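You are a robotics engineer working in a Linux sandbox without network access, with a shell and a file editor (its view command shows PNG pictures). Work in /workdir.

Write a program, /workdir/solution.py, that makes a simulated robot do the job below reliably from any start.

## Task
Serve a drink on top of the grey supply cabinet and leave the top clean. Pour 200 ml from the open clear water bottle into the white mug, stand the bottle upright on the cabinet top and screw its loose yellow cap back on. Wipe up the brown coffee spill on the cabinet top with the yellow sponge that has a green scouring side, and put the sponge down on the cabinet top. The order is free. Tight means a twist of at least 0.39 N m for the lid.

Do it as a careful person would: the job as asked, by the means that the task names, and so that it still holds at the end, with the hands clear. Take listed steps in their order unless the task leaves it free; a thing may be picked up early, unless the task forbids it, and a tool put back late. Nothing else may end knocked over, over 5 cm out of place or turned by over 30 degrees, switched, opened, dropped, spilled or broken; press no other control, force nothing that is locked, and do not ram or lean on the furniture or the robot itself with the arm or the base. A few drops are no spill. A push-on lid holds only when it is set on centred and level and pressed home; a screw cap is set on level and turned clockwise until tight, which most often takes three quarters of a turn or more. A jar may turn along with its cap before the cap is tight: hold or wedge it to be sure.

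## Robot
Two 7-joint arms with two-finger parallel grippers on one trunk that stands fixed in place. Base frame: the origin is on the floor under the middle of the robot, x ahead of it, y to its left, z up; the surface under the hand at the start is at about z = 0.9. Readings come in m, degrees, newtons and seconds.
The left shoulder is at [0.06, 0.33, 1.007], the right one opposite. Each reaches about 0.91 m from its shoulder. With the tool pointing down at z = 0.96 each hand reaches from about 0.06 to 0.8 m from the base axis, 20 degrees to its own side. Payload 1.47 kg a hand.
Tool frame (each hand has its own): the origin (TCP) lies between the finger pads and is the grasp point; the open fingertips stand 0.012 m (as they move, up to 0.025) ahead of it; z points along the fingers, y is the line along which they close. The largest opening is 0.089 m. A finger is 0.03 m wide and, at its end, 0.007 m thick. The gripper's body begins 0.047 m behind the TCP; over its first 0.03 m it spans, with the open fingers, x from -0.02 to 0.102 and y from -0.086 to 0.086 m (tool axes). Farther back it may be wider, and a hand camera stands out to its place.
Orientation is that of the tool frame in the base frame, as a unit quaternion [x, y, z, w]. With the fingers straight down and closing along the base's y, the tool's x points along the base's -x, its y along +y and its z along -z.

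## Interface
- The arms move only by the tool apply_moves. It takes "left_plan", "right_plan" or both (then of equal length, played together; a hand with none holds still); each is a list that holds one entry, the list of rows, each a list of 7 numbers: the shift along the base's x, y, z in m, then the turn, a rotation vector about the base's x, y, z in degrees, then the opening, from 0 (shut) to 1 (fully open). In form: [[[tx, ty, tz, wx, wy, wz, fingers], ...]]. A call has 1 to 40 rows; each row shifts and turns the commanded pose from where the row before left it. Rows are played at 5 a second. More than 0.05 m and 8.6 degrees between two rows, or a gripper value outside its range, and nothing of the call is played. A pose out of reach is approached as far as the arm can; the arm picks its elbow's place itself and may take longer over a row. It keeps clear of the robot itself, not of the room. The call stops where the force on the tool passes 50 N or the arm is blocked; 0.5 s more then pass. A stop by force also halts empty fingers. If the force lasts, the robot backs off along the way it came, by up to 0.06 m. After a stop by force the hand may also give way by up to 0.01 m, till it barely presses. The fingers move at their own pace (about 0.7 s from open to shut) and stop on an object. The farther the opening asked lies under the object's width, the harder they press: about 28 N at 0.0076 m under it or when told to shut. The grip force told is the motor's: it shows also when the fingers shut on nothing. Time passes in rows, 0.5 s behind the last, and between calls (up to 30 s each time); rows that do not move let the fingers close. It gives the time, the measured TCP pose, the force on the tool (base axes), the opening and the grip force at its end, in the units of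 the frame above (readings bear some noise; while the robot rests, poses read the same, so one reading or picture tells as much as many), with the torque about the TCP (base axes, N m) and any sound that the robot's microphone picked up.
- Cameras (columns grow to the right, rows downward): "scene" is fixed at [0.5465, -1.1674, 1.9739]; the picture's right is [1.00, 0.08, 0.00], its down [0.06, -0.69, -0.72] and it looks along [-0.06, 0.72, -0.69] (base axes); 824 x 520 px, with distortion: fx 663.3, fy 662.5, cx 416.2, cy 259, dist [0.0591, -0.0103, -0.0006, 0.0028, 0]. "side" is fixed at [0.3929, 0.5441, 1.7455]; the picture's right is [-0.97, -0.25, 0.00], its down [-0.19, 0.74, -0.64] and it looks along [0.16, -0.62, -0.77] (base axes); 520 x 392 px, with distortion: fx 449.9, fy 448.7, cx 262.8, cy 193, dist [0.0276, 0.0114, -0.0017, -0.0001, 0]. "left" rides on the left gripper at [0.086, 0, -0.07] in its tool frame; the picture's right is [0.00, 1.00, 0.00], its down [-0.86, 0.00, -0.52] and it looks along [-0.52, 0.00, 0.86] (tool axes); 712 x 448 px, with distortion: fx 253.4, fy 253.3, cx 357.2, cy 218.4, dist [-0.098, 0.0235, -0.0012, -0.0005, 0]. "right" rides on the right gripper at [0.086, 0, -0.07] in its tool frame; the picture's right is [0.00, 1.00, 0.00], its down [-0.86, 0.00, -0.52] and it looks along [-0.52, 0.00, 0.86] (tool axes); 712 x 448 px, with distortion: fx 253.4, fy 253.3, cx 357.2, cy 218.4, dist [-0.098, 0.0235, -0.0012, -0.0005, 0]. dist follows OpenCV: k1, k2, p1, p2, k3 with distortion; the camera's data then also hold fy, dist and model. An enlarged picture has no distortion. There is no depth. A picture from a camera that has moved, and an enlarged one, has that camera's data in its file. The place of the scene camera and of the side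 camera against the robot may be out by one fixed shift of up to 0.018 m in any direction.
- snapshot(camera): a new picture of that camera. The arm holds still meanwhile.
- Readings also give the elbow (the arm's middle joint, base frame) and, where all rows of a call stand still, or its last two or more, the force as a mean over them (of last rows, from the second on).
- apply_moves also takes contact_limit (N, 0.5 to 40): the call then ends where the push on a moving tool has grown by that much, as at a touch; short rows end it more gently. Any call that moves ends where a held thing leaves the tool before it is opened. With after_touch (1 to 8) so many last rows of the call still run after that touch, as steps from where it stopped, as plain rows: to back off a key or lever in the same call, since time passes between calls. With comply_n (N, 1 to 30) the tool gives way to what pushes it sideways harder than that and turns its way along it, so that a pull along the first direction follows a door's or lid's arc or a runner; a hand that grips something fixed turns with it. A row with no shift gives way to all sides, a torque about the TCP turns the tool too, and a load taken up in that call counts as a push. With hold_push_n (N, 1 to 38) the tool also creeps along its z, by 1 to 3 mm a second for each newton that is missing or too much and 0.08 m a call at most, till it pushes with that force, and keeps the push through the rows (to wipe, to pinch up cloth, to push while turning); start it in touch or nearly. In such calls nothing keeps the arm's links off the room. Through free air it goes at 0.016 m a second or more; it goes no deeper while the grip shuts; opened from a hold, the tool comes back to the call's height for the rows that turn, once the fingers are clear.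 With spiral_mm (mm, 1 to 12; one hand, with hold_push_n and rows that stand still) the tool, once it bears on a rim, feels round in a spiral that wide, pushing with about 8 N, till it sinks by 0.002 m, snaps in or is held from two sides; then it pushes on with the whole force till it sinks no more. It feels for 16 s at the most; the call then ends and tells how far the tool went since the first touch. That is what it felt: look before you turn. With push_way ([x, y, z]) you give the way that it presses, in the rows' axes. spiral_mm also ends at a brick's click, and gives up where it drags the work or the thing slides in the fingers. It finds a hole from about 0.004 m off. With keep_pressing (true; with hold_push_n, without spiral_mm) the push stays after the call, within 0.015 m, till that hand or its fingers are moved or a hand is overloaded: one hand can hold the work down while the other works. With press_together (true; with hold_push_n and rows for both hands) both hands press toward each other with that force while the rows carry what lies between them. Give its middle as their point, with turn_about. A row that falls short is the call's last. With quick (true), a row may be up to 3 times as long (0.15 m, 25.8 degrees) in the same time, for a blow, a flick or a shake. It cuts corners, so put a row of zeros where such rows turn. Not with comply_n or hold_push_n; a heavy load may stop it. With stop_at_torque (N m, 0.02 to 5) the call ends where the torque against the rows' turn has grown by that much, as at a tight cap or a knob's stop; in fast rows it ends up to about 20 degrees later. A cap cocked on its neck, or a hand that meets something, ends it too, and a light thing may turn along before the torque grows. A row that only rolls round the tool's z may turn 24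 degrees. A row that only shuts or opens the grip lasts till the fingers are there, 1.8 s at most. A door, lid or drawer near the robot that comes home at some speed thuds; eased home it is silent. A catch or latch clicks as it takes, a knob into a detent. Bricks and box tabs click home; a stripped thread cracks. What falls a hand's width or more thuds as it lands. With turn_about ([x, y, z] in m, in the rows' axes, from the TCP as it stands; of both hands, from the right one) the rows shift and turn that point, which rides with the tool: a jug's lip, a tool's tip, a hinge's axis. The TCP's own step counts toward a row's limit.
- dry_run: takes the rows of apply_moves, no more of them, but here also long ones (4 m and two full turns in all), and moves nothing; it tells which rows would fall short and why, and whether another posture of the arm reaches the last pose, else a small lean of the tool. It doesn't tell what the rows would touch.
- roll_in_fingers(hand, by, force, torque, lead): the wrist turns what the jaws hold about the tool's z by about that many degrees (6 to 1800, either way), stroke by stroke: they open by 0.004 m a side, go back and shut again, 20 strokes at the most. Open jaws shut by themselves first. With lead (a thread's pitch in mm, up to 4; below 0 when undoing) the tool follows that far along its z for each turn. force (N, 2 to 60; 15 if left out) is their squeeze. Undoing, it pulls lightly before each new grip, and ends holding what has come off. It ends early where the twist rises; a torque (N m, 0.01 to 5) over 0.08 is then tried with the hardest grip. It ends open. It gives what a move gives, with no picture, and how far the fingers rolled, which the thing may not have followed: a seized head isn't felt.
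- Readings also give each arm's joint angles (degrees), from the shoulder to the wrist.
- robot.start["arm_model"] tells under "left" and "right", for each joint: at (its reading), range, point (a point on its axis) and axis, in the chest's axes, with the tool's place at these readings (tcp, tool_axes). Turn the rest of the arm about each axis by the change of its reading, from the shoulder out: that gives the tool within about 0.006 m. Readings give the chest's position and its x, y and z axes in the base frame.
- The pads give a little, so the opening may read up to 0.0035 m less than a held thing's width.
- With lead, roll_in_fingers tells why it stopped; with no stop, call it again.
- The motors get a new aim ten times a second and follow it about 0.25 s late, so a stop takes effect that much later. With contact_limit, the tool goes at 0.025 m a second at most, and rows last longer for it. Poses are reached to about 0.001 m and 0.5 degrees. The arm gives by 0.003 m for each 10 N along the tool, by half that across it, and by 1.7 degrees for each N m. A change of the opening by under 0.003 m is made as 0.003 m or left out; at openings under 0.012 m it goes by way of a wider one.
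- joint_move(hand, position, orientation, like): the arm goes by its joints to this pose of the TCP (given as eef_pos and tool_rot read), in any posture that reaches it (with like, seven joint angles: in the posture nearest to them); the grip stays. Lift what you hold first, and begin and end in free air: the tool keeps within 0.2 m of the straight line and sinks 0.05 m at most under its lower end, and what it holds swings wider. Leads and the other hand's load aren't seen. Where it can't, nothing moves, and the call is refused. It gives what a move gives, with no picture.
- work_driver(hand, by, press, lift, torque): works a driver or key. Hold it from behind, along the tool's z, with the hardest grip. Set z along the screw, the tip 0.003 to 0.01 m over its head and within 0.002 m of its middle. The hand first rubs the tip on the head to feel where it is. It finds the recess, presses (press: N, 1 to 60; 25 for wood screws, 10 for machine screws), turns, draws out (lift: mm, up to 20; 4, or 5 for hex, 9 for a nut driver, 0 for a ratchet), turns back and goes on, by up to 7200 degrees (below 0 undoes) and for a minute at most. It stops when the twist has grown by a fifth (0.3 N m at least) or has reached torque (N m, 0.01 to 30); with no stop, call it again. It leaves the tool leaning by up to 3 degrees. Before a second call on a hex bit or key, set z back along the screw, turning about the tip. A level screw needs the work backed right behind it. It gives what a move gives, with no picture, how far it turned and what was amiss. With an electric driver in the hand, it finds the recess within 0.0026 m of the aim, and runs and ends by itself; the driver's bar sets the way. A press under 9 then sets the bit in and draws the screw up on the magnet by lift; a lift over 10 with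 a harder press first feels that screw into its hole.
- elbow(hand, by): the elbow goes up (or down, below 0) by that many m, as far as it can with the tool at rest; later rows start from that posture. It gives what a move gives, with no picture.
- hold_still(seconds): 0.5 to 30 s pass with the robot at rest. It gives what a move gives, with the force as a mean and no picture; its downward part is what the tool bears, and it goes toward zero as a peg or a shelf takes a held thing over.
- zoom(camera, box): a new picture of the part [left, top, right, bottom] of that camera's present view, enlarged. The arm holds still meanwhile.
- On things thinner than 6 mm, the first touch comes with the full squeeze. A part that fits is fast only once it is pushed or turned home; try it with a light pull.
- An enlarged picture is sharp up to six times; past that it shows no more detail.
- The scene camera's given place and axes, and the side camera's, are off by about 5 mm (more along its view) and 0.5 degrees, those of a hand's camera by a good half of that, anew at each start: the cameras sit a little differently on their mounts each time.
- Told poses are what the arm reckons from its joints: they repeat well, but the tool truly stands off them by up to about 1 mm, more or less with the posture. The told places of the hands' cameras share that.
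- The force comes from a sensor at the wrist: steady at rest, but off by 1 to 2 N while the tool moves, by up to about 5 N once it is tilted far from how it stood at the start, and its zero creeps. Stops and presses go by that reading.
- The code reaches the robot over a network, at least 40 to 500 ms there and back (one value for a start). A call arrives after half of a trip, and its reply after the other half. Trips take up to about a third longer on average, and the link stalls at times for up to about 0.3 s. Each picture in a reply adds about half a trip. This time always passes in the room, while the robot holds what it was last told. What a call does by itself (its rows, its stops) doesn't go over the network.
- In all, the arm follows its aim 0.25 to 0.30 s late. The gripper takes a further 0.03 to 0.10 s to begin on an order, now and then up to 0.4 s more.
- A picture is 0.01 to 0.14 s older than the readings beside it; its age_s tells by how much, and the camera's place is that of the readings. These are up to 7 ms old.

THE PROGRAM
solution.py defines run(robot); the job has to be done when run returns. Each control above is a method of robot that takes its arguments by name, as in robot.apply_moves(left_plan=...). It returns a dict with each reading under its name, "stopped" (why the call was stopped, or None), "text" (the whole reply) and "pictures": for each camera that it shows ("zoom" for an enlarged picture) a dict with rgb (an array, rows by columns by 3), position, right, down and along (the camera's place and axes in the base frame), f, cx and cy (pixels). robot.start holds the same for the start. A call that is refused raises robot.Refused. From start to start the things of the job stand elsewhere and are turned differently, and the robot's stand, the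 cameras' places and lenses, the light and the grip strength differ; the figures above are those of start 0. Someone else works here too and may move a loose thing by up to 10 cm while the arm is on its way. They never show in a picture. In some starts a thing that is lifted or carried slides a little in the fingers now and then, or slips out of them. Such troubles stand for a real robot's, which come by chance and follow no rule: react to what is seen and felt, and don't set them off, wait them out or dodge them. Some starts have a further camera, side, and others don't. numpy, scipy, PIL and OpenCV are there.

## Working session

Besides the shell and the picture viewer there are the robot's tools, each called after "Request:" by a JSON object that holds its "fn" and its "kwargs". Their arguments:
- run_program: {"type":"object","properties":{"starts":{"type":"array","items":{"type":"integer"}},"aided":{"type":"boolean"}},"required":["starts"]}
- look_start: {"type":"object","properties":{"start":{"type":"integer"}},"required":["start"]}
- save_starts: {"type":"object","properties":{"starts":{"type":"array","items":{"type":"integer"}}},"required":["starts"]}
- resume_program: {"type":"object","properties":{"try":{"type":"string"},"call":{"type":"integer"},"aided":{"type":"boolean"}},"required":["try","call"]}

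Start 0 reads:
t: 0.0
left_eef_pos: [0.3456, 0.1844, 1.224]
left_tool_rot: [0.0, 1.0, 0.0, 0.0]
left_force: [0.0, 0.0, 0.0]
left_ft_torque: [0.0, 0.0, 0.0]
left_gripper_width: 0.0887
left_gripper_force: 0.0
left_joint angles: [62.0, -24.8, -22.5, 95.1, -9.7, 107.8, -141.6]
left_elbow: [0.0408, 0.4089, 1.293]
right_eef_pos: [0.3714, -0.1231, 1.2242]
right_tool_rot: [0.0, 1.0, 0.0, 0.0]
right_force: [0.0, 0.0, 0.0]
right_ft_torque: [0.0, 0.0, 0.0]
right_gripper_width: 0.0887
right_gripper_force: 0.1
right_joint angles: [54.8, -13.0, -16.8, 86.7, -3.9, 105.7, -142.6]
right_elbow: [0.063, -0.3521, 1.3041]
chest position: [-0.0, -0.0, 1.007]
chest axes: [[1.0, 0.0, 0.0], [0.0, 1.0, 0.0], [0.0, 0.0, 1.0]]
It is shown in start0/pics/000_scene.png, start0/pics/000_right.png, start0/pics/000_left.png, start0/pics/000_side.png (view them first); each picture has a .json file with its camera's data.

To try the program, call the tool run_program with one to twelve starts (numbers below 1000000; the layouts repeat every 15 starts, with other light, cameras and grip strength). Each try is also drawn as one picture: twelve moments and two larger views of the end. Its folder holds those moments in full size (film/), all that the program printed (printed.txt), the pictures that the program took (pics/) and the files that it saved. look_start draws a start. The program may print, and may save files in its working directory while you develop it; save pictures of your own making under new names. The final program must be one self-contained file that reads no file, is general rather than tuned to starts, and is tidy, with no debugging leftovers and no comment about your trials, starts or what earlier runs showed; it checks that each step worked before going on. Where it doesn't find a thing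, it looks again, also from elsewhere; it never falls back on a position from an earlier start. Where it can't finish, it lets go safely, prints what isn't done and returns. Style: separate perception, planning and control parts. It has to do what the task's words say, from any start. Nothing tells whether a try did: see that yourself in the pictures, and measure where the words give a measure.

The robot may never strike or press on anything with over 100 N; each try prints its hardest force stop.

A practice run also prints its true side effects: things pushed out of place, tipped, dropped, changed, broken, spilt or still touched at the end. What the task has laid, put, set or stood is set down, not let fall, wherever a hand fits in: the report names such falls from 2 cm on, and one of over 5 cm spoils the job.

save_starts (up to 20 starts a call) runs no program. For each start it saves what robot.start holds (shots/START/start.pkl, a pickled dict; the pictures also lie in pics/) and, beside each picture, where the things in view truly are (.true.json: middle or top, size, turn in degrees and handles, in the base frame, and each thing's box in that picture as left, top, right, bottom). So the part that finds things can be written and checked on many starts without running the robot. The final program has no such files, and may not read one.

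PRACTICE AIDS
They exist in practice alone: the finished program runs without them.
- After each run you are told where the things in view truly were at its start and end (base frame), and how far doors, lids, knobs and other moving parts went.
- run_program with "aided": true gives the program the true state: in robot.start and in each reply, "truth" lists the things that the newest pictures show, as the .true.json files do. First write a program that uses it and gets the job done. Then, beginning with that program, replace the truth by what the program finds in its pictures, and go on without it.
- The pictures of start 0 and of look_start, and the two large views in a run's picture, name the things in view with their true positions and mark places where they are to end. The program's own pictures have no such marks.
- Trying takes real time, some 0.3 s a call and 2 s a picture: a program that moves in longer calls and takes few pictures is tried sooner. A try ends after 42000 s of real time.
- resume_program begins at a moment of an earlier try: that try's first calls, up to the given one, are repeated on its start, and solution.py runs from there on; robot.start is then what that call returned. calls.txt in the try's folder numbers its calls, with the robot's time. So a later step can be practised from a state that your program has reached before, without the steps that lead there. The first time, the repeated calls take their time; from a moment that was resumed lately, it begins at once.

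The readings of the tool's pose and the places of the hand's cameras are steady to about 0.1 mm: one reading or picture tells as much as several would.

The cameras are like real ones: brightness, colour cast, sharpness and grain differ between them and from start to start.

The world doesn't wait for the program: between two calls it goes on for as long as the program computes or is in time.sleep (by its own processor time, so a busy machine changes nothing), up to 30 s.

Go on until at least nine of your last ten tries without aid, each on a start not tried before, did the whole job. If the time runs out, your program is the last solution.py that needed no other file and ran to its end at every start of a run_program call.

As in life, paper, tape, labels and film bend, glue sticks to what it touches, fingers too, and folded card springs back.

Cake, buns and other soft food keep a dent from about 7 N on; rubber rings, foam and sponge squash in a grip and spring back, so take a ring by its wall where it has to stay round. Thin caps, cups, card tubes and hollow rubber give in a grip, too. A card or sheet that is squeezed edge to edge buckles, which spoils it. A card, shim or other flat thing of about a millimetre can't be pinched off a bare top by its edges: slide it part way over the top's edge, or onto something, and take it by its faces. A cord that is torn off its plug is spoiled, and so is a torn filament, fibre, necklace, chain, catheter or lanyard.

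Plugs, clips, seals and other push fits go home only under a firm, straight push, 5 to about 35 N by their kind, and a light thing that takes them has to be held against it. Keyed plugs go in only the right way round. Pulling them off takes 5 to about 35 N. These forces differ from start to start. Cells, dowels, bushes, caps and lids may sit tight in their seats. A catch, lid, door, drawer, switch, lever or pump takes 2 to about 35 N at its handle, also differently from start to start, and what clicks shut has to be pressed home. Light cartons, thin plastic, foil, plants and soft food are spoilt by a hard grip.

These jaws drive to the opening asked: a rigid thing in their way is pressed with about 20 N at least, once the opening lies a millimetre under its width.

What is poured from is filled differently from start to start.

```bash
cd /workdir; ls -laR . | head -50; for f in start0/pics/*.json; do echo $f; cat $f; echo; done; nproc; free -g; python3 -V; pip list 2>/dev/null
```

```text
.:
total 16
drwxr-xr-x  4 agent agent 4096 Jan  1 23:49 .
drwxr-xr-x 22 root  root  4096 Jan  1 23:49 ..
drwxr-xr-x  2 agent agent 4096 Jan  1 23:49 pics
drwxr-xr-x  3 agent agent 4096 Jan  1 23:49 start0

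./pics:
total 8
drwxr-xr-x 2 agent agent 4096 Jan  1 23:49 .
drwxr-xr-x 4 agent agent 4096 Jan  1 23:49 ..

./start0:
total 12
drwxr-xr-x 3 agent agent 4096 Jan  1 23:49 .
drwxr-xr-x 4 agent agent 4096 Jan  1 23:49 ..
drwxr-xr-x 2 agent agent 4096 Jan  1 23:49 pics

./start0/pics:
total 1564
drwxr-xr-x 2 agent agent   4096 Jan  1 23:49 .
drwxr-xr-x 3 agent agent   4096 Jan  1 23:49 ..
-rw-r--r-- 1 agent agent    274 Jan  1  1970 000_left.json
-rw-r--r-- 1 agent agent 366354 Jan  1  1970 000_left.png
-rw-r--r-- 1 agent agent    271 Jan  1  1970 000_right.json
-rw-r--r-- 1 agent agent 453348 Jan  1  1970 000_right.png
-rw-r--r-- 1 agent agent    277 Jan  1  1970 000_scene.json
-rw-r--r-- 1 agent agent 508407 Jan  1  1970 000_scene.png
-rw-r--r-- 1 agent agent    278 Jan  1  1970 000_side.json
-rw-r--r-- 1 agent agent 238582 Jan  1  1970 000_side.png
start0/pics/000_left.json
{"position": [0.2595, 0.1837, 1.2943], "right": [-0.0022, 1.0, 0.0006], "down": [0.8564, 0.0016, 0.5163], "along": [0.5163, 0.0017, -0.8564], "f": 253.4, "cx": 357.2, "cy": 218.4, "fy": 253.3, "dist": [-0.098, 0.0235, -0.0012, -0.0005, 0], "model": "radial", "age_s": 0.081}
start0/pics/000_right.json
{"position": [0.2853, -0.1234, 1.2928], "right": [-0.0027, 1.0, -0.0], "down": [0.8567, 0.0024, 0.516], "along": [0.516, 0.0014, -0.8567], "f": 253.4, "cx": 357.2, "cy": 218.4, "fy": 253.3, "dist": [-0.098, 0.0235, -0.0012, -0.0005, 0], "model": "radial", "age_s": 0.089}
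start0/pics/000_scene.json
{"position": [0.5465, -1.1674, 1.9739], "right": [0.9967, 0.0814, 0.0], "down": [0.0562, -0.6883, -0.7233], "along": [-0.0589, 0.7209, -0.6905], "f": 663.3, "cx": 416.2, "cy": 259.0, "fy": 662.5, "dist": [0.0591, -0.0103, -0.0006, 0.0028, 0], "model": "radial", "age_s": 0.083}
start0/pics/000_side.json
{"position": [0.3929, 0.5441, 1.7455], "right": [-0.9684, -0.2493, 0.0], "down": [-0.1908, 0.7413, -0.6435], "along": [0.1604, -0.6232, -0.7654], "f": 449.9, "cx": 262.8, "cy": 193.0, "fy": 448.7, "dist": [0.0276, 0.0114, -0.0017, -0.0001, 0], "model": "radial", "age_s": 0.098}
2
               total        used        free      shared  buff/cache   available
Mem:               3           0           3           0           0           3
Swap:              0           0           0
Python 3.13.15
```

View /workdir/start0/pics/000_scene.png

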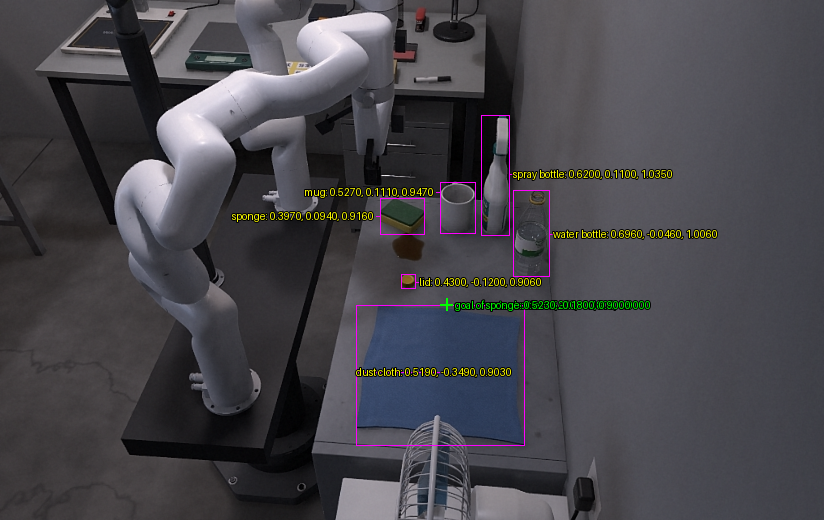

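View /workdir/start0/pics/000_right.png

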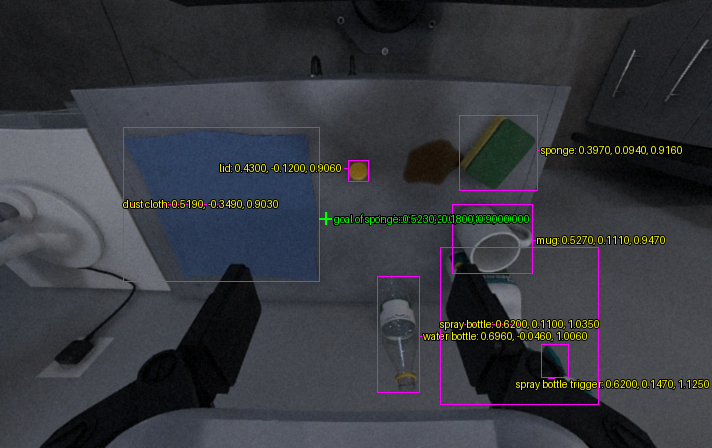

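View /workdir/start0/pics/000_left.png

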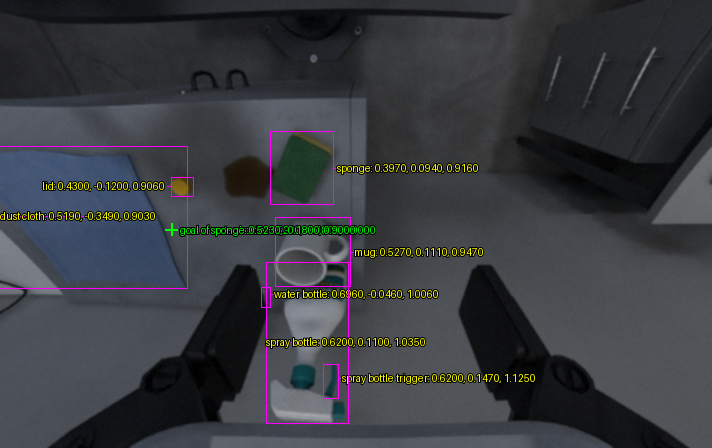

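View /workdir/start0/pics/000_side.png

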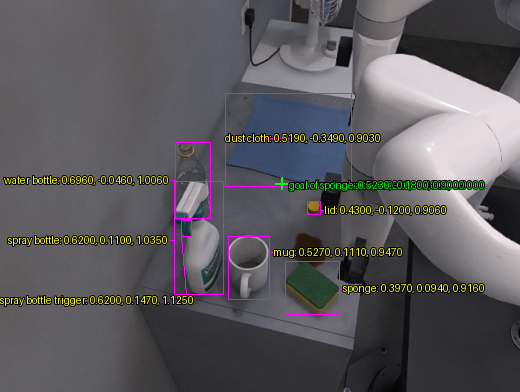

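Request:
{"fn": "save_starts", "kwargs": {"starts": [0,1,2,3,4,5,6,7,8,9,10,11,12,13,14,15,16,17,18,19]}}

```text
shots/0: start.pkl, pics/000_scene.true.json, pics/000_right.true.json, pics/000_left.true.json, pics/000_side.true.json
shots/1: start.pkl, pics/000_scene.true.json, pics/000_right.true.json, pics/000_left.true.json, pics/000_side.true.json
shots/2: start.pkl, pics/000_scene.true.json, pics/000_right.true.json, pics/000_left.true.json, pics/000_side.true.json
shots/3: start.pkl, pics/000_scene.true.json, pics/000_right.true.json, pics/000_left.true.json, pics/000_side.true.json
shots/4: start.pkl, pics/000_scene.true.json, pics/000_right.true.json, pics/000_left.true.json, pics/000_side.true.json
shots/5: start.pkl, pics/000_scene.true.json, pics/000_right.true.json, pics/000_left.true.json, pics/000_side.true.json
shots/6: start.pkl, pics/000_scene.true.json, pics/000_right.true.json, pics/000_left.true.json, pics/000_side.true.json
shots/7: start.pkl, pics/000_scene.true.json, pics/000_right.true.json, pics/000_left.true.json, pics/000_side.true.json
shots/8: start.pkl, pics/000_scene.true.json, pics/000_right.true.json, pics/000_left.true.json, pics/000_side.true.json
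shots/9: start.pkl, pics/000_scene.true.json, pics/000_right.true.json, pics/000_left.true.json, pics/000_side.true.json
shots/10: start.pkl, pics/000_scene.true.json, pics/000_right.true.json, pics/000_left.true.json, pics/000_side.true.json
shots/11: start.pkl, pics/000_scene.true.json, pics/000_right.true.json, pics/000_left.true.json, pics/000_side.true.json
shots/12: start.pkl, pics/000_scene.true.json, pics/000_right.true.json, pics/000_left.true.json, pics/000_side.true.json
shots/13: start.pkl, pics/000_scene.true.json, pics/000_right.true.json, pics/000_left.true.json, pics/000_side.true.json
shots/14: start.pkl, pics/000_scene.true.json, pics/000_right.true.json, pics/000_left.true.json, pics/000_side.true.json
shots/15: start.pkl, pics/000_scene.true.json, pics/000_right.true.json, pics/000_left.true.json, pics/000_side.true.json
shots/16: start.pkl, pics/000_scene.true.json, pics/000_right.true.json, pics/000_left.true.json, pics/000_side.true.json
shots/17: start.pkl, pics/000_scene.true.json, pics/000_right.true.json, pics/000_left.true.json, pics/000_side.true.json
shots/18: start.pkl, pics/000_scene.true.json, pics/000_right.true.json, pics/000_left.true.json, pics/000_side.true.json
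shots/19: start.pkl, pics/000_scene.true.json, pics/000_right.true.json, pics/000_left.true.json, pics/000_side.true.json
```

```bash
cd /workdir; ls -R shots/0 shots/1; cat shots/0/pics/000_scene.true.json; echo; python3 -c "
import pickle,numpy as np
d=pickle.load(open('shots/0/start.pkl','rb'))
for k,v in d.items():
    if k=='pictures':
        for c,p in v.items(): print(c,{a:(b.shape if a=='rgb' else b) for a,b in p.items()})
    else: print(k,':',v)
import scipy,cv2,PIL; print(np.__version__,scipy.__version__,cv2.__version__,PIL.__version__)
"; python3 -c "import matplotlib" ; python3 -c "import mujoco"; python3 -c "import sklearn"; python3 -c "import torch"
```

```text
shots/0:
pics
start.pkl

shots/0/pics:
000_left.json
000_left.png
000_left.true.json
000_right.json
000_right.png
000_right.true.json
000_scene.json
000_scene.png
000_scene.true.json
000_side.json
000_side.png
000_side.true.json

shots/1:
pics
start.pkl

shots/1/pics:
000_left.json
000_left.png
000_left.true.json
000_right.json
000_right.png
000_right.true.json
000_scene.json
000_scene.png
000_scene.true.json
000_side.json
000_side.png
000_side.true.json
{"time_s": 0.0, "things": [{"name": "water bottle", "centre": [0.696, -0.046, 1.006], "size": [0.064, 0.064, 0.213], "yaw": 36.0, "tilt": 0, "foot_top_z": [0.9, 1.113], "box": [513, 190, 549, 276]}, {"name": "mug", "centre": [0.527, 0.111, 0.947], "size": [0.116, 0.078, 0.095], "yaw": 98.0, "tilt": 0, "foot_top_z": [0.9, 0.995], "handles": [[0.52, 0.164, 0.955]], "box": [440, 182, 475, 233]}, {"name": "supply cabinet top", "top": [0.523, -0.18, 0.9], "size": [0.74, 0.44], "yaw": -90.0}, {"name": "sponge", "centre": [0.397, 0.094, 0.916], "corners": [[0.343, 0.089, 0.929], [0.422, 0.046, 0.917], [0.451, 0.099, 0.929], [0.372, 0.142, 0.903]], "top_z":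 0.932, "box": [380, 198, 424, 234]}, {"name": "spray bottle trigger", "centre": [0.62, 0.147, 1.125], "handles": [[0.62, 0.154, 1.12]], "moves": "turns", "axis": [-1.0, 0.0, 0.0], "pivot": [0.62, 0.143, 1.148], "now": -0.0, "shut_open": [0.0, 20.0]}, {"name": "lid", "centre": [0.43, -0.12, 0.906], "size": [0.032, 0.032, 0.013], "yaw": 90.0, "tilt": 0, "foot_top_z": [0.9, 0.913], "box": [401, 274, 415, 288]}, {"name": "spray bottle", "centre": [0.62, 0.11, 1.035], "size": [0.111, 0.058, 0.27], "yaw": -90.0, "tilt": 0, "foot_top_z": [0.9, 1.17], "box": [481, 115, 509, 235]}, {"name": "dust cloth", "centre": [0.519, -0.349, 0.903], "corners": [[0.373, -0.197, 0.904], [0.371, -0.499, 0.904], [0.674, -0.508, 0.903], [0.677, -0.205, 0.903]], "top_z": 0.905, "own_corners": [[0.674, -0.508, 0.903], [0.677, -0.205, 0.903], [0.373, -0.197, 0.904], [0.371, -0.499, 0.904]], "lies_open": 1.0, "box": [356, 305, 524, 445]}]}
stopped : None
text : t: 0.0
left_eef_pos: [0.3456, 0.1844, 1.224]
left_tool_rot: [0.0, 1.0, 0.0, 0.0]
left_force: [0.0, 0.0, 0.0]
left_ft_torque: [0.0, 0.0, 0.0]
left_gripper_width: 0.0887
left_gripper_force: 0.0
left_joint angles: [62.0, -24.8, -22.5, 95.1, -9.7, 107.8, -141.6]
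left_elbow: [0.0408, 0.4089, 1.293]
right_eef_pos: [0.3714, -0.1231, 1.2242]
right_tool_rot: [0.0, 1.0, 0.0, 0.0]
right_force: [0.0, 0.0, 0.0]
right_ft_torque: [0.0, 0.0, 0.0]
right_gripper_width: 0.0887
right_gripper_force: 0.1
right_joint angles: [54.8, -13.0, -16.8, 86.7, -3.9, 105.7, -142.6]
right_elbow: [0.063, -0.3521, 1.3041]
chest position: [-0.0, -0.0, 1.007]
chest axes: [[1.0, 0.0, 0.0], [0.0, 1.0, 0.0], [0.0, 0.0, 1.0]]
t : 0.0
left_eef_pos : [0.3456, 0.1844, 1.224]
left_tool_rot : [0.0, 1.0, 0.0, 0.0]
left_force : [0.0, 0.0, 0.0]
left_ft_torque : [0.0, 0.0, 0.0]
left_gripper_width : 0.0887
left_gripper_force : 0.0
left_joint angles : [62.0, -24.8, -22.5, 95.1, -9.7, 107.8, -141.6]
left_elbow : [0.0408, 0.4089, 1.293]
right_eef_pos : [0.3714, -0.1231, 1.2242]
right_tool_rot : [0.0, 1.0, 0.0, 0.0]
right_force : [0.0, 0.0, 0.0]
right_ft_torque : [0.0, 0.0, 0.0]
right_gripper_width : 0.0887
right_gripper_force : 0.1
right_joint angles : [54.8, -13.0, -16.8, 86.7, -3.9, 105.7, -142.6]
right_elbow : [0.063, -0.3521, 1.3041]
chest position : [-0.0, -0.0, 1.007]
chest axes : [[1.0, 0.0, 0.0], [0.0, 1.0, 0.0], [0.0, 0.0, 1.0]]
scene {'position': array([ 0.5465, -1.1674,  1.9739]), 'right': array([0.9967, 0.0814, 0.    ]), 'down': array([ 0.0562, -0.6883, -0.7233]), 'along': array([-0.0589,  0.7209, -0.6905]), 'f': 663.3, 'cx': 416.2, 'cy': 259.0, 'fy': 662.5, 'dist': array([ 0.0591, -0.0103, -0.0006,  0.0028,  0.    ]), 'model': 'radial', 'age_s': 0.083, 'rgb': (520, 824, 3)}
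right {'position': array([ 0.2853, -0.1234,  1.2928]), 'right': array([-0.0027,  1.    , -0.    ]), 'down': array([0.8567, 0.0024, 0.516 ]), 'along': array([ 0.516 ,  0.0014, -0.8567]), 'f': 253.4, 'cx': 357.2, 'cy': 218.4, 'fy': 253.3, 'dist': array([-0.098 ,  0.0235, -0.0012, -0.0005,  0.    ]), 'model': 'radial', 'age_s': 0.089, 'rgb': (448, 712, 3)}
left {'position': array([0.2595, 0.1837, 1.2943]), 'right': array([-2.2e-03,  1.0e+00,  6.0e-04]), 'down': array([0.8564, 0.0016, 0.5163]), 'along': array([ 0.5163,  0.0017, -0.8564]), 'f': 253.4, 'cx': 357.2, 'cy': 218.4, 'fy': 253.3, 'dist': array([-0.098 ,  0.0235, -0.0012, -0.0005,  0.    ]), 'model': 'radial', 'age_s': 0.081, 'rgb': (448, 712, 3)}
side {'position': array([0.3929, 0.5441, 1.7455]), 'right': array([-0.9684, -0.2493,  0.    ]), 'down': array([-0.1908,  0.7413, -0.6435]), 'along': array([ 0.1604, -0.6232, -0.7654]), 'f': 449.9, 'cx': 262.8, 'cy': 193.0, 'fy': 448.7, 'dist': array([ 0.0276,  0.0114, -0.0017, -0.0001,  0.    ]), 'model': 'radial', 'age_s': 0.098, 'rgb': (392, 520, 3)}
arm_model : {'left': {'at': [61.96, -24.85, -22.46, 95.11, -9.71, 107.82, -141.62], 'range': [[-175.0, 175.0], [-116.0, 118.0], [-175.0, 175.0], [-3.0, 181.0], [-175.0, 175.0], [-95.0, 178.0], [-175.0, 175.0]], 'point': [[0.06, 0.33, 0.0], [0.06, 0.33, 0.0], [0.0021, 0.4387, 0.2659], [0.0405, 0.4093, 0.2863], [0.2859, 0.2315, 0.4638], [0.2859, 0.2315, 0.4638], [0.3454, 0.1843, 0.3668]], 'axis': [[0.0, 0.0, -1.0], [0.8826, 0.4701, 0.0], [0.1976, -0.3709, -0.9074], [0.6526, 0.7405, -0.1606], [-0.7461, 0.5913, -0.306], [0.6211, 0.7837, 0.0], [0.0, 0.0, 1.0]], 'slides': [False, False, False, False, False, False, False], 'tcp': [0.3454, 0.1843, 0.217], 'tool_axes': [[-1.0, 0.0003, 0.0], [0.0003, 1.0, 0.0], [0.0, 0.0, -1.0]]}, 'right':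 {'at': [54.81, -12.98, -16.78, 86.71, -3.87, 105.72, -142.61], 'range': [[-175.0, 175.0], [-116.0, 118.0], [-175.0, 175.0], [-3.0, 181.0], [-175.0, 175.0], [-95.0, 178.0], [-175.0, 175.0]], 'point': [[0.06, -0.33, 0.0], [0.06, -0.33, 0.0], [0.0221, -0.3838, 0.2855], [0.0627, -0.3525, 0.2968], [0.3112, -0.1691, 0.4639], [0.3112, -0.1691, 0.4639], [0.3716, -0.123, 0.3669]], 'axis': [[0.0, 0.0, 1.0], [-0.8173, 0.5763, 0.0], [-0.1294, -0.1835, 0.9745], [-0.6204, 0.7816, 0.0648], [0.7649, 0.5846, 0.2705], [-0.6072, 0.7945, -0.0001], [-0.0003, -0.0004, -1.0]], 'slides': [False, False, False, False, False, False, False], 'tcp': [0.3715, -0.123, 0.2171], 'tool_axes': [[-1.0, -0.0001, 0.0003], [-0.0001, 1.0, -0.0004], [-0.0003, -0.0004, -1.0]]}}
2.3.5 1.16.1 4.12.0 12.3.0Traceback (most recent call last):
  File "<string>", line 1, in <module>
    import matplotlib
ModuleNotFoundError: No module named 'matplotlib'
Traceback (most recent call last):
  File "<string>", line 1, in <module>
    import sklearn
ModuleNotFoundError: No module named 'sklearn'
Traceback (most recent call last):
  File "<string>", line 1, in <module>
    import torch
ModuleNotFoundError: No module named 'torch'
```

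```bash
mkdir -p /workdir/dev /workdir/view; cd /workdir; cat > dev/summ.py <<'E'
import pickle,json,glob,numpy as np,cv2,sys
for s in range(20):
    d=pickle.load(open(f'shots/{s}/start.pkl','rb'))
    th={}
    for f in glob.glob(f'shots/{s}/pics/*.true.json'):
        for t in json.load(open(f))['things']: th[t['name']]=t
    print('==',s,list(d['pictures']),d['left_eef_pos'],d['right_eef_pos'],d['chest position'], d['pictures']['scene']['position'])
    for n,t in sorted(th.items()):
        if 'trigger' in n: continue
        print('   ',n,t.get('centre',t.get('top')),t.get('size'),t.get('yaw'),t.get('tilt',''),t.get('foot_top_z',t.get('top_z')))
E
python3 dev/summ.py
cat > dev/mont.py <<'E'
import sys,cv2,numpy as np
def mont(ims,cols,out,w=None):
    if w: ims=[cv2.resize(i,(w,int(i.shape[0]*w/i.shape[1])),interpolation=cv2.INTER_AREA if w<i.shape[1] else cv2.INTER_CUBIC) for i in ims]
    H=max(i.shape[0] for i in ims);W=max(i.shape[1] for i in ims)
    rows=(len(ims)+cols-1)//cols
    M=np.zeros((rows*H,cols*W,3),np.uint8)
    for k,i in enumerate(ims):
        M[k//cols*H:k//cols*H+i.shape[0],k%cols*W:k%cols*W+i.shape[1]]=i
    cv2.imwrite(out,M)
if __name__=='__main__':
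    out,cols,w=sys.argv[1],int(sys.argv[2]),int(sys.argv[3])
    ims=[]
    for f in sys.argv[4:]:
        i=cv2.imread(f)
        if w: i=cv2.resize(i,(w,int(i.shape[0]*w/i.shape[1])),interpolation=cv2.INTER_AREA if w<i.shape[1] else cv2.INTER_CUBIC)
        cv2.putText(i,f[-34:],(3,12),0,0.4,(0,255,255),1); ims.append(i)
    mont(ims,cols,out)
E
python3 dev/mont.py view/a.png 3 660 shots/{1,2,3,4,5,6,7,8,9}/pics/000_scene.png;python3 dev/mont.py view/b.png 3 660 shots/{10,11,12,13,14,15,16,17,18}/pics/000_scene.png
```

```text
== 0 ['scene', 'right', 'left', 'side'] [0.3456, 0.1844, 1.224] [0.3714, -0.1231, 1.2242] [-0.0, -0.0, 1.007] [ 0.5465 -1.1674  1.9739]
    dust cloth [0.519, -0.349, 0.903] None None  0.905
    lid [0.43, -0.12, 0.906] [0.032, 0.032, 0.013] 90.0 0 [0.9, 0.913]
    mug [0.527, 0.111, 0.947] [0.116, 0.078, 0.095] 98.0 0 [0.9, 0.995]
    sponge [0.397, 0.094, 0.916] None None  0.932
    spray bottle [0.62, 0.11, 1.035] [0.111, 0.058, 0.27] -90.0 0 [0.9, 1.17]
    supply cabinet top [0.523, -0.18, 0.9] [0.74, 0.44] -90.0  None
    water bottle [0.696, -0.046, 1.006] [0.064, 0.064, 0.213] 36.0 0 [0.9, 1.113]
== 1 ['scene', 'right', 'left', 'side'] [0.364, 0.1441, 1.2242] [0.2926, -0.13, 1.311] [-0.0, -0.0001, 1.0069] [ 0.6226 -0.9698  1.6347]
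    lid [0.43, -0.12, 0.906] [0.032, 0.032, 0.013] 90.0 0 [0.9, 0.913]
    mug [0.501, 0.105, 0.947] [0.116, 0.078, 0.095] 88.0 0 [0.9, 0.995]
    sponge [0.4, 0.11, 0.916] None None  0.932
    spray bottle [0.62, 0.11, 1.035] [0.111, 0.058, 0.27] -90.0 0 [0.9, 1.17]
    supply cabinet top [0.523, -0.18, 0.9] [0.74, 0.44] -90.0  None
    water bottle [0.537, -0.092, 1.006] [0.064, 0.064, 0.213] 162.0 0 [0.9, 1.113]
== 2 ['scene', 'right', 'left', 'side'] [0.3612, 0.1521, 1.2483] [0.3582, -0.1595, 1.2241] [-0.0, -0.0001, 1.0072] [ 0.5693 -0.9363  1.6968]
    dust cloth [0.519, -0.349, 0.903] None None  0.905
    lid [0.43, -0.12, 0.906] [0.032, 0.032, 0.013] 90.0 0 [0.9, 0.913]
    mug [0.576, -0.058, 0.947] [0.116, 0.078, 0.095] 93.0 0 [0.9, 0.995]
    sponge [0.388, 0.1, 0.916] None None  0.932
    spray bottle [0.62, 0.11, 1.035] [0.111, 0.058, 0.27] -90.0 0 [0.9, 1.17]
    supply cabinet top [0.523, -0.18, 0.9] [0.74, 0.44] -90.0  None
    water bottle [0.691, -0.049, 1.006] [0.064, 0.064, 0.213] 106.0 0 [0.9, 1.113]
== 3 ['scene', 'right', 'left', 'side'] [0.3039, 0.1009, 1.2661] [0.3319, -0.2077, 1.2858] [0.0001, -0.0, 1.007] [ 0.059  -0.8078  1.6873]
    lid [0.48, -0.12, 0.906] [0.032, 0.032, 0.013] 90.0 0 [0.9, 0.913]
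    mug [0.711, -0.028, 0.947] [0.116, 0.078, 0.095] 79.0 0 [0.9, 0.995]
    sponge [0.449, 0.095, 0.916] None None  0.932
    supply cabinet top [0.573, -0.18, 0.9] [0.74, 0.44] -90.0  None
    water bottle [0.559, -0.098, 1.006] [0.064, 0.064, 0.213] -87.0 0 [0.9, 1.113]
== 4 ['scene', 'right', 'left', 'side'] [0.3685, 0.1309, 1.2244] [0.2854, -0.1466, 1.3012] [0.0001, -0.0, 1.0071] [ 0.3475 -0.8731  1.7595]
    lid [0.48, -0.12, 0.906] [0.032, 0.032, 0.013] 90.0 0 [0.9, 0.913]
    mug [0.737, -0.064, 0.947] [0.116, 0.078, 0.095] 7.0 0 [0.9, 0.995]
    sponge [0.449, 0.124, 0.916] None None  0.932
    spray bottle [0.67, 0.11, 1.035] [0.111, 0.058, 0.27] -90.0 0 [0.9, 1.17]
    supply cabinet top [0.573, -0.18, 0.9] [0.74, 0.44] -90.0  None
    water bottle [0.556, -0.09, 1.006] [0.064, 0.064, 0.213] -102.0 0 [0.9, 1.113]
== 5 ['scene', 'right', 'left', 'side'] [0.309, 0.0835, 1.2517] [0.2742, -0.1652, 1.2973] [0.0001, -0.0001, 1.0069] [ 0.3585 -0.7911  1.8913]
    lid [0.43, -0.17, 0.906] [0.032, 0.032, 0.013] 90.0 0 [0.9, 0.913]
    mug [0.53, -0.012, 0.947] [0.116, 0.078, 0.095] 90.0 0 [0.9, 0.995]
    sponge [0.381, 0.065, 0.916] None None  0.932
    spray bottle [0.62, 0.06, 1.035] [0.111, 0.058, 0.27] -90.0 0 [0.9, 1.17]
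    supply cabinet top [0.523, -0.23, 0.9] [0.74, 0.44] -90.0  None
    water bottle [0.555, -0.19, 1.006] [0.064, 0.064, 0.213] 52.0 0 [0.9, 1.113]
== 6 ['scene', 'right', 'left', 'side'] [0.3661, 0.1394, 1.2238] [0.2645, -0.1799, 1.298] [-0.0001, 0.0, 1.0071] [0.533 0.555 1.73 ]
    lid [0.43, -0.12, 0.906] [0.032, 0.032, 0.013] 90.0 0 [0.9, 0.913]
    mug [0.682, -0.044, 0.947] [0.116, 0.078, 0.095] -95.0 0 [0.9, 0.995]
    sponge [0.4, 0.11, 0.916] None None  0.932
    spray bottle [0.62, 0.11, 1.035] [0.111, 0.058, 0.27] -90.0 0 [0.9, 1.17]
    supply cabinet top [0.523, -0.18, 0.9] [0.74, 0.44] -90.0  None
    water bottle [0.513, -0.129, 1.006] [0.064, 0.064, 0.213] 38.0 0 [0.9, 1.113]
== 7 ['scene', 'right', 'left', 'side'] [0.3612, 0.1516, 1.2502] [0.3566, -0.1627, 1.247] [-0.0002, 0.0, 1.0068] [0.5454 0.614  1.6478]
    dust cloth [0.519, -0.349, 0.903] None None  0.905
    lid [0.43, -0.12, 0.906] [0.032, 0.032, 0.013] 90.0 0 [0.9, 0.913]
    mug [0.56, -0.03, 0.947] [0.116, 0.078, 0.095] -57.0 0 [0.9, 0.995]
    sponge [0.406, 0.1, 0.916] None None  0.932
    spray bottle [0.62, 0.11, 1.035] [0.111, 0.058, 0.27] -90.0 0 [0.9, 1.17]
    supply cabinet top [0.523, -0.18, 0.9] [0.74, 0.44] -90.0  None
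    water bottle [0.677, -0.079, 1.006] [0.064, 0.064, 0.213] -11.0 0 [0.9, 1.113]
== 8 ['scene', 'right', 'left', 'side'] [0.5004, 0.056, 1.2239] [0.3227, -0.222, 1.2725] [0.0001, 0.0002, 1.0071] [0.034  0.3226 1.8382]
    lid [0.43, -0.17, 0.906] [0.032, 0.032, 0.013] 90.0 0 [0.9, 0.913]
    mug [0.68, -0.098, 0.947] [0.116, 0.078, 0.095] -85.0 0 [0.9, 0.995]
    sponge [0.394, 0.064, 0.916] None None  0.932
    spray bottle [0.62, 0.06, 1.035] [0.111, 0.058, 0.27] -90.0 0 [0.9, 1.17]
    supply cabinet top [0.523, -0.23, 0.9] [0.74, 0.44] -90.0  None
    water bottle [0.333, -0.136, 1.006] [0.064, 0.064, 0.213] -175.0 0 [0.9, 1.113]
== 9 ['scene', 'right', 'left', 'side'] [0.3644, 0.1436, 1.2499] [0.2751, -0.1645, 1.3008] [-0.0, 0.0, 1.007] [ 0.0876 -0.7458  1.7703]
    lid [0.48, -0.12, 0.906] [0.032, 0.032, 0.013] 90.0 0 [0.9, 0.913]
    mug [0.58, 0.038, 0.947] [0.116, 0.078, 0.095] 90.0 0 [0.9, 0.995]
    sponge [0.45, 0.11, 0.916] None None  0.932
    spray bottle [0.67, 0.11, 1.035] [0.111, 0.058, 0.27] -90.0 0 [0.9, 1.17]
    supply cabinet top [0.573, -0.18, 0.9] [0.74, 0.44] -90.0  None
    water bottle [0.634, -0.135, 1.006] [0.064, 0.064, 0.213] -112.0 0 [0.9, 1.113]
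== 10 ['scene', 'right', 'left', 'side'] [0.3695, 0.132, 1.2239] [0.2772, -0.1599, 1.2867] [-0.0001, 0.0001, 1.0069] [ 0.3788 -0.8005  1.8882]
    lid [0.43, -0.17, 0.906] [0.032, 0.032, 0.013] 90.0 0 [0.9, 0.913]
    mug [0.52, 0.087, 0.947] [0.116, 0.078, 0.095] 92.0 0 [0.9, 0.995]
    sponge [0.4, 0.06, 0.916] None None  0.932
    spray bottle [0.62, 0.06, 1.035] [0.111, 0.058, 0.27] -90.0 0 [0.9, 1.17]
    supply cabinet top [0.523, -0.23, 0.9] [0.74, 0.44] -90.0  None
    water bottle [0.698, -0.164, 1.006] [0.064, 0.064, 0.213] -178.0 0 [0.9, 1.113]
== 11 ['scene', 'right', 'left', 'side'] [0.3737, 0.1171, 1.224] [0.3622, -0.1489, 1.2239] [0.0, -0.0, 1.0071] [ 0.5416 -0.9116  1.6665]
    dust cloth [0.519, -0.299, 0.903] None None  0.905
    lid [0.43, -0.07, 0.906] [0.032, 0.032, 0.013] 90.0 0 [0.9, 0.913]
    mug [0.6, 0.035, 0.947] [0.116, 0.078, 0.095] 161.0 0 [0.9, 0.995]
    sponge [0.4, 0.16, 0.916] None None  0.932
    spray bottle [0.62, 0.16, 1.035] [0.111, 0.058, 0.27] -90.0 0 [0.9, 1.17]
    supply cabinet top [0.523, -0.13, 0.9] [0.74, 0.44] -90.0  None
    water bottle [0.503, -0.09, 1.006] [0.064, 0.064, 0.213] 70.0 0 [0.9, 1.113]
== 12 ['scene', 'right', 'left', 'side'] [0.3801, 0.0911, 1.2243] [0.2871, -0.1425, 1.3061] [0.0002, 0.0001, 1.0069] [ 0.3083 -0.7641  1.9005]
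    lid [0.43, -0.12, 0.906] [0.032, 0.032, 0.013] 90.0 0 [0.9, 0.913]
    mug [0.53, 0.038, 0.947] [0.116, 0.078, 0.095] 90.0 0 [0.9, 0.995]
    sponge [0.393, 0.111, 0.916] None None  0.932
    spray bottle [0.62, 0.11, 1.035] [0.111, 0.058, 0.27] -90.0 0 [0.9, 1.17]
    supply cabinet top [0.523, -0.18, 0.9] [0.74, 0.44] -90.0  None
    water bottle [0.345, -0.142, 1.006] [0.064, 0.064, 0.213] -7.0 0 [0.9, 1.113]
== 13 ['scene', 'right', 'left', 'side'] [0.3089, 0.084, 1.2473] [0.3336, -0.2041, 1.2824] [0.0002, 0.0, 1.007] [0.1421 0.5477 1.657 ]
    dust cloth [0.519, -0.349, 0.903] None None  0.905
    lid [0.43, -0.12, 0.906] [0.032, 0.032, 0.013] 90.0 0 [0.9, 0.913]
    mug [0.53, 0.038, 0.947] [0.116, 0.078, 0.095] 90.0 0 [0.9, 0.995]
    sponge [0.412, 0.122, 0.916] None None  0.932
    spray bottle [0.62, 0.11, 1.035] [0.111, 0.058, 0.27] -90.0 0 [0.9, 1.17]
    supply cabinet top [0.523, -0.18, 0.9] [0.74, 0.44] -90.0  None
    water bottle [0.556, -0.106, 1.006] [0.064, 0.064, 0.213] -115.0 0 [0.9, 1.113]
== 14 ['scene', 'right', 'left', 'side'] [0.3792, 0.0977, 1.224] [0.2777, -0.159, 1.3164] [-0.0002, 0.0001, 1.0071] [ 0.3479 -0.9384  1.7303]
    lid [0.43, -0.12, 0.906] [0.032, 0.032, 0.013] 90.0 0 [0.9, 0.913]
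    mug [0.53, 0.038, 0.947] [0.116, 0.078, 0.095] 90.0 0 [0.9, 0.995]
    sponge [0.4, 0.11, 0.916] None None  0.932
    spray bottle [0.62, 0.11, 1.035] [0.111, 0.058, 0.27] -90.0 0 [0.9, 1.17]
    supply cabinet top [0.523, -0.18, 0.9] [0.74, 0.44] -90.0  None
    water bottle [0.355, -0.086, 1.006] [0.064, 0.064, 0.213] 91.0 0 [0.9, 1.113]
== 15 ['scene', 'right', 'left', 'side'] [0.2954, 0.124, 1.2689] [0.2863, -0.1435, 1.2904] [-0.0001, 0.0, 1.007] [ 0.1513 -0.8383  1.7463]
    lid [0.43, -0.12, 0.906] [0.032, 0.032, 0.013] 90.0 0 [0.9, 0.913]
    mug [0.527, 0.111, 0.947] [0.116, 0.078, 0.095] 98.0 0 [0.9, 0.995]
    sponge [0.397, 0.094, 0.916] None None  0.932
    spray bottle [0.62, 0.11, 1.035] [0.111, 0.058, 0.27] -90.0 0 [0.9, 1.17]
    supply cabinet top [0.523, -0.18, 0.9] [0.74, 0.44] -90.0  None
    water bottle [0.696, -0.046, 1.006] [0.064, 0.064, 0.213] 36.0 0 [0.9, 1.113]
== 16 ['scene', 'right', 'left', 'side'] [0.3055, 0.097, 1.2481] [0.3422, -0.1899, 1.2239] [-0.0001, -0.0001, 1.0069] [0.4219 0.5085 1.7873]
    dust cloth [0.519, -0.349, 0.903] None None  0.905
    lid [0.43, -0.12, 0.906] [0.032, 0.032, 0.013] 90.0 0 [0.9, 0.913]
    mug [0.501, 0.105, 0.947] [0.116, 0.078, 0.095] 88.0 0 [0.9, 0.995]
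    sponge [0.4, 0.11, 0.916] None None  0.932
    spray bottle [0.62, 0.11, 1.035] [0.111, 0.058, 0.27] -90.0 0 [0.9, 1.17]
    supply cabinet top [0.523, -0.18, 0.9] [0.74, 0.44] -90.0  None
    water bottle [0.537, -0.092, 1.006] [0.064, 0.064, 0.213] 162.0 0 [0.9, 1.113]
== 17 ['scene', 'right', 'left', 'side'] [0.3058, 0.0956, 1.2528] [0.2905, -0.1353, 1.2877] [0.0, 0.0, 1.0068] [ 0.4879 -1.0894  2.0614]
    lid [0.43, -0.12, 0.906] [0.032, 0.032, 0.013] 90.0 0 [0.9, 0.913]
    mug [0.576, -0.058, 0.947] [0.116, 0.078, 0.095] 93.0 0 [0.9, 0.995]
    sponge [0.388, 0.1, 0.916] None None  0.932
    spray bottle [0.62, 0.11, 1.035] [0.111, 0.058, 0.27] -90.0 0 [0.9, 1.17]
    supply cabinet top [0.523, -0.18, 0.9] [0.74, 0.44] -90.0  None
    water bottle [0.691, -0.049, 1.006] [0.064, 0.064, 0.213] 106.0 0 [0.9, 1.113]
== 18 ['scene', 'right', 'left', 'side'] [0.297, 0.1214, 1.3] [0.2711, -0.1711, 1.2898] [-0.0001, -0.0001, 1.0071] [ 0.082  -0.7191  1.7895]
    lid [0.48, -0.12, 0.906] [0.032, 0.032, 0.013] 90.0 0 [0.9, 0.913]
    mug [0.711, -0.028, 0.947] [0.116, 0.078, 0.095] 79.0 0 [0.9, 0.995]
    sponge [0.449, 0.095, 0.916] None None  0.932
    supply cabinet top [0.573, -0.18, 0.9] [0.74, 0.44] -90.0  None
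    water bottle [0.559, -0.098, 1.006] [0.064, 0.064, 0.213] -87.0 0 [0.9, 1.113]
== 19 ['scene', 'right', 'left', 'side'] [0.3722, 0.1215, 1.2242] [0.3406, -0.1944, 1.2239] [-0.0, -0.0, 1.0071] [ 0.4441 -0.9844  1.6308]
    dust cloth [0.569, -0.349, 0.903] None None  0.905
    lid [0.48, -0.12, 0.906] [0.032, 0.032, 0.013] 90.0 0 [0.9, 0.913]
    mug [0.737, -0.064, 0.947] [0.116, 0.078, 0.095] 7.0 0 [0.9, 0.995]
    sponge [0.449, 0.124, 0.916] None None  0.932
    spray bottle [0.67, 0.11, 1.035] [0.111, 0.058, 0.27] -90.0 0 [0.9, 1.17]
    supply cabinet top [0.573, -0.18, 0.9] [0.74, 0.44] -90.0  None
    water bottle [0.556, -0.09, 1.006] [0.064, 0.064, 0.213] -102.0 0 [0.9, 1.113]
```

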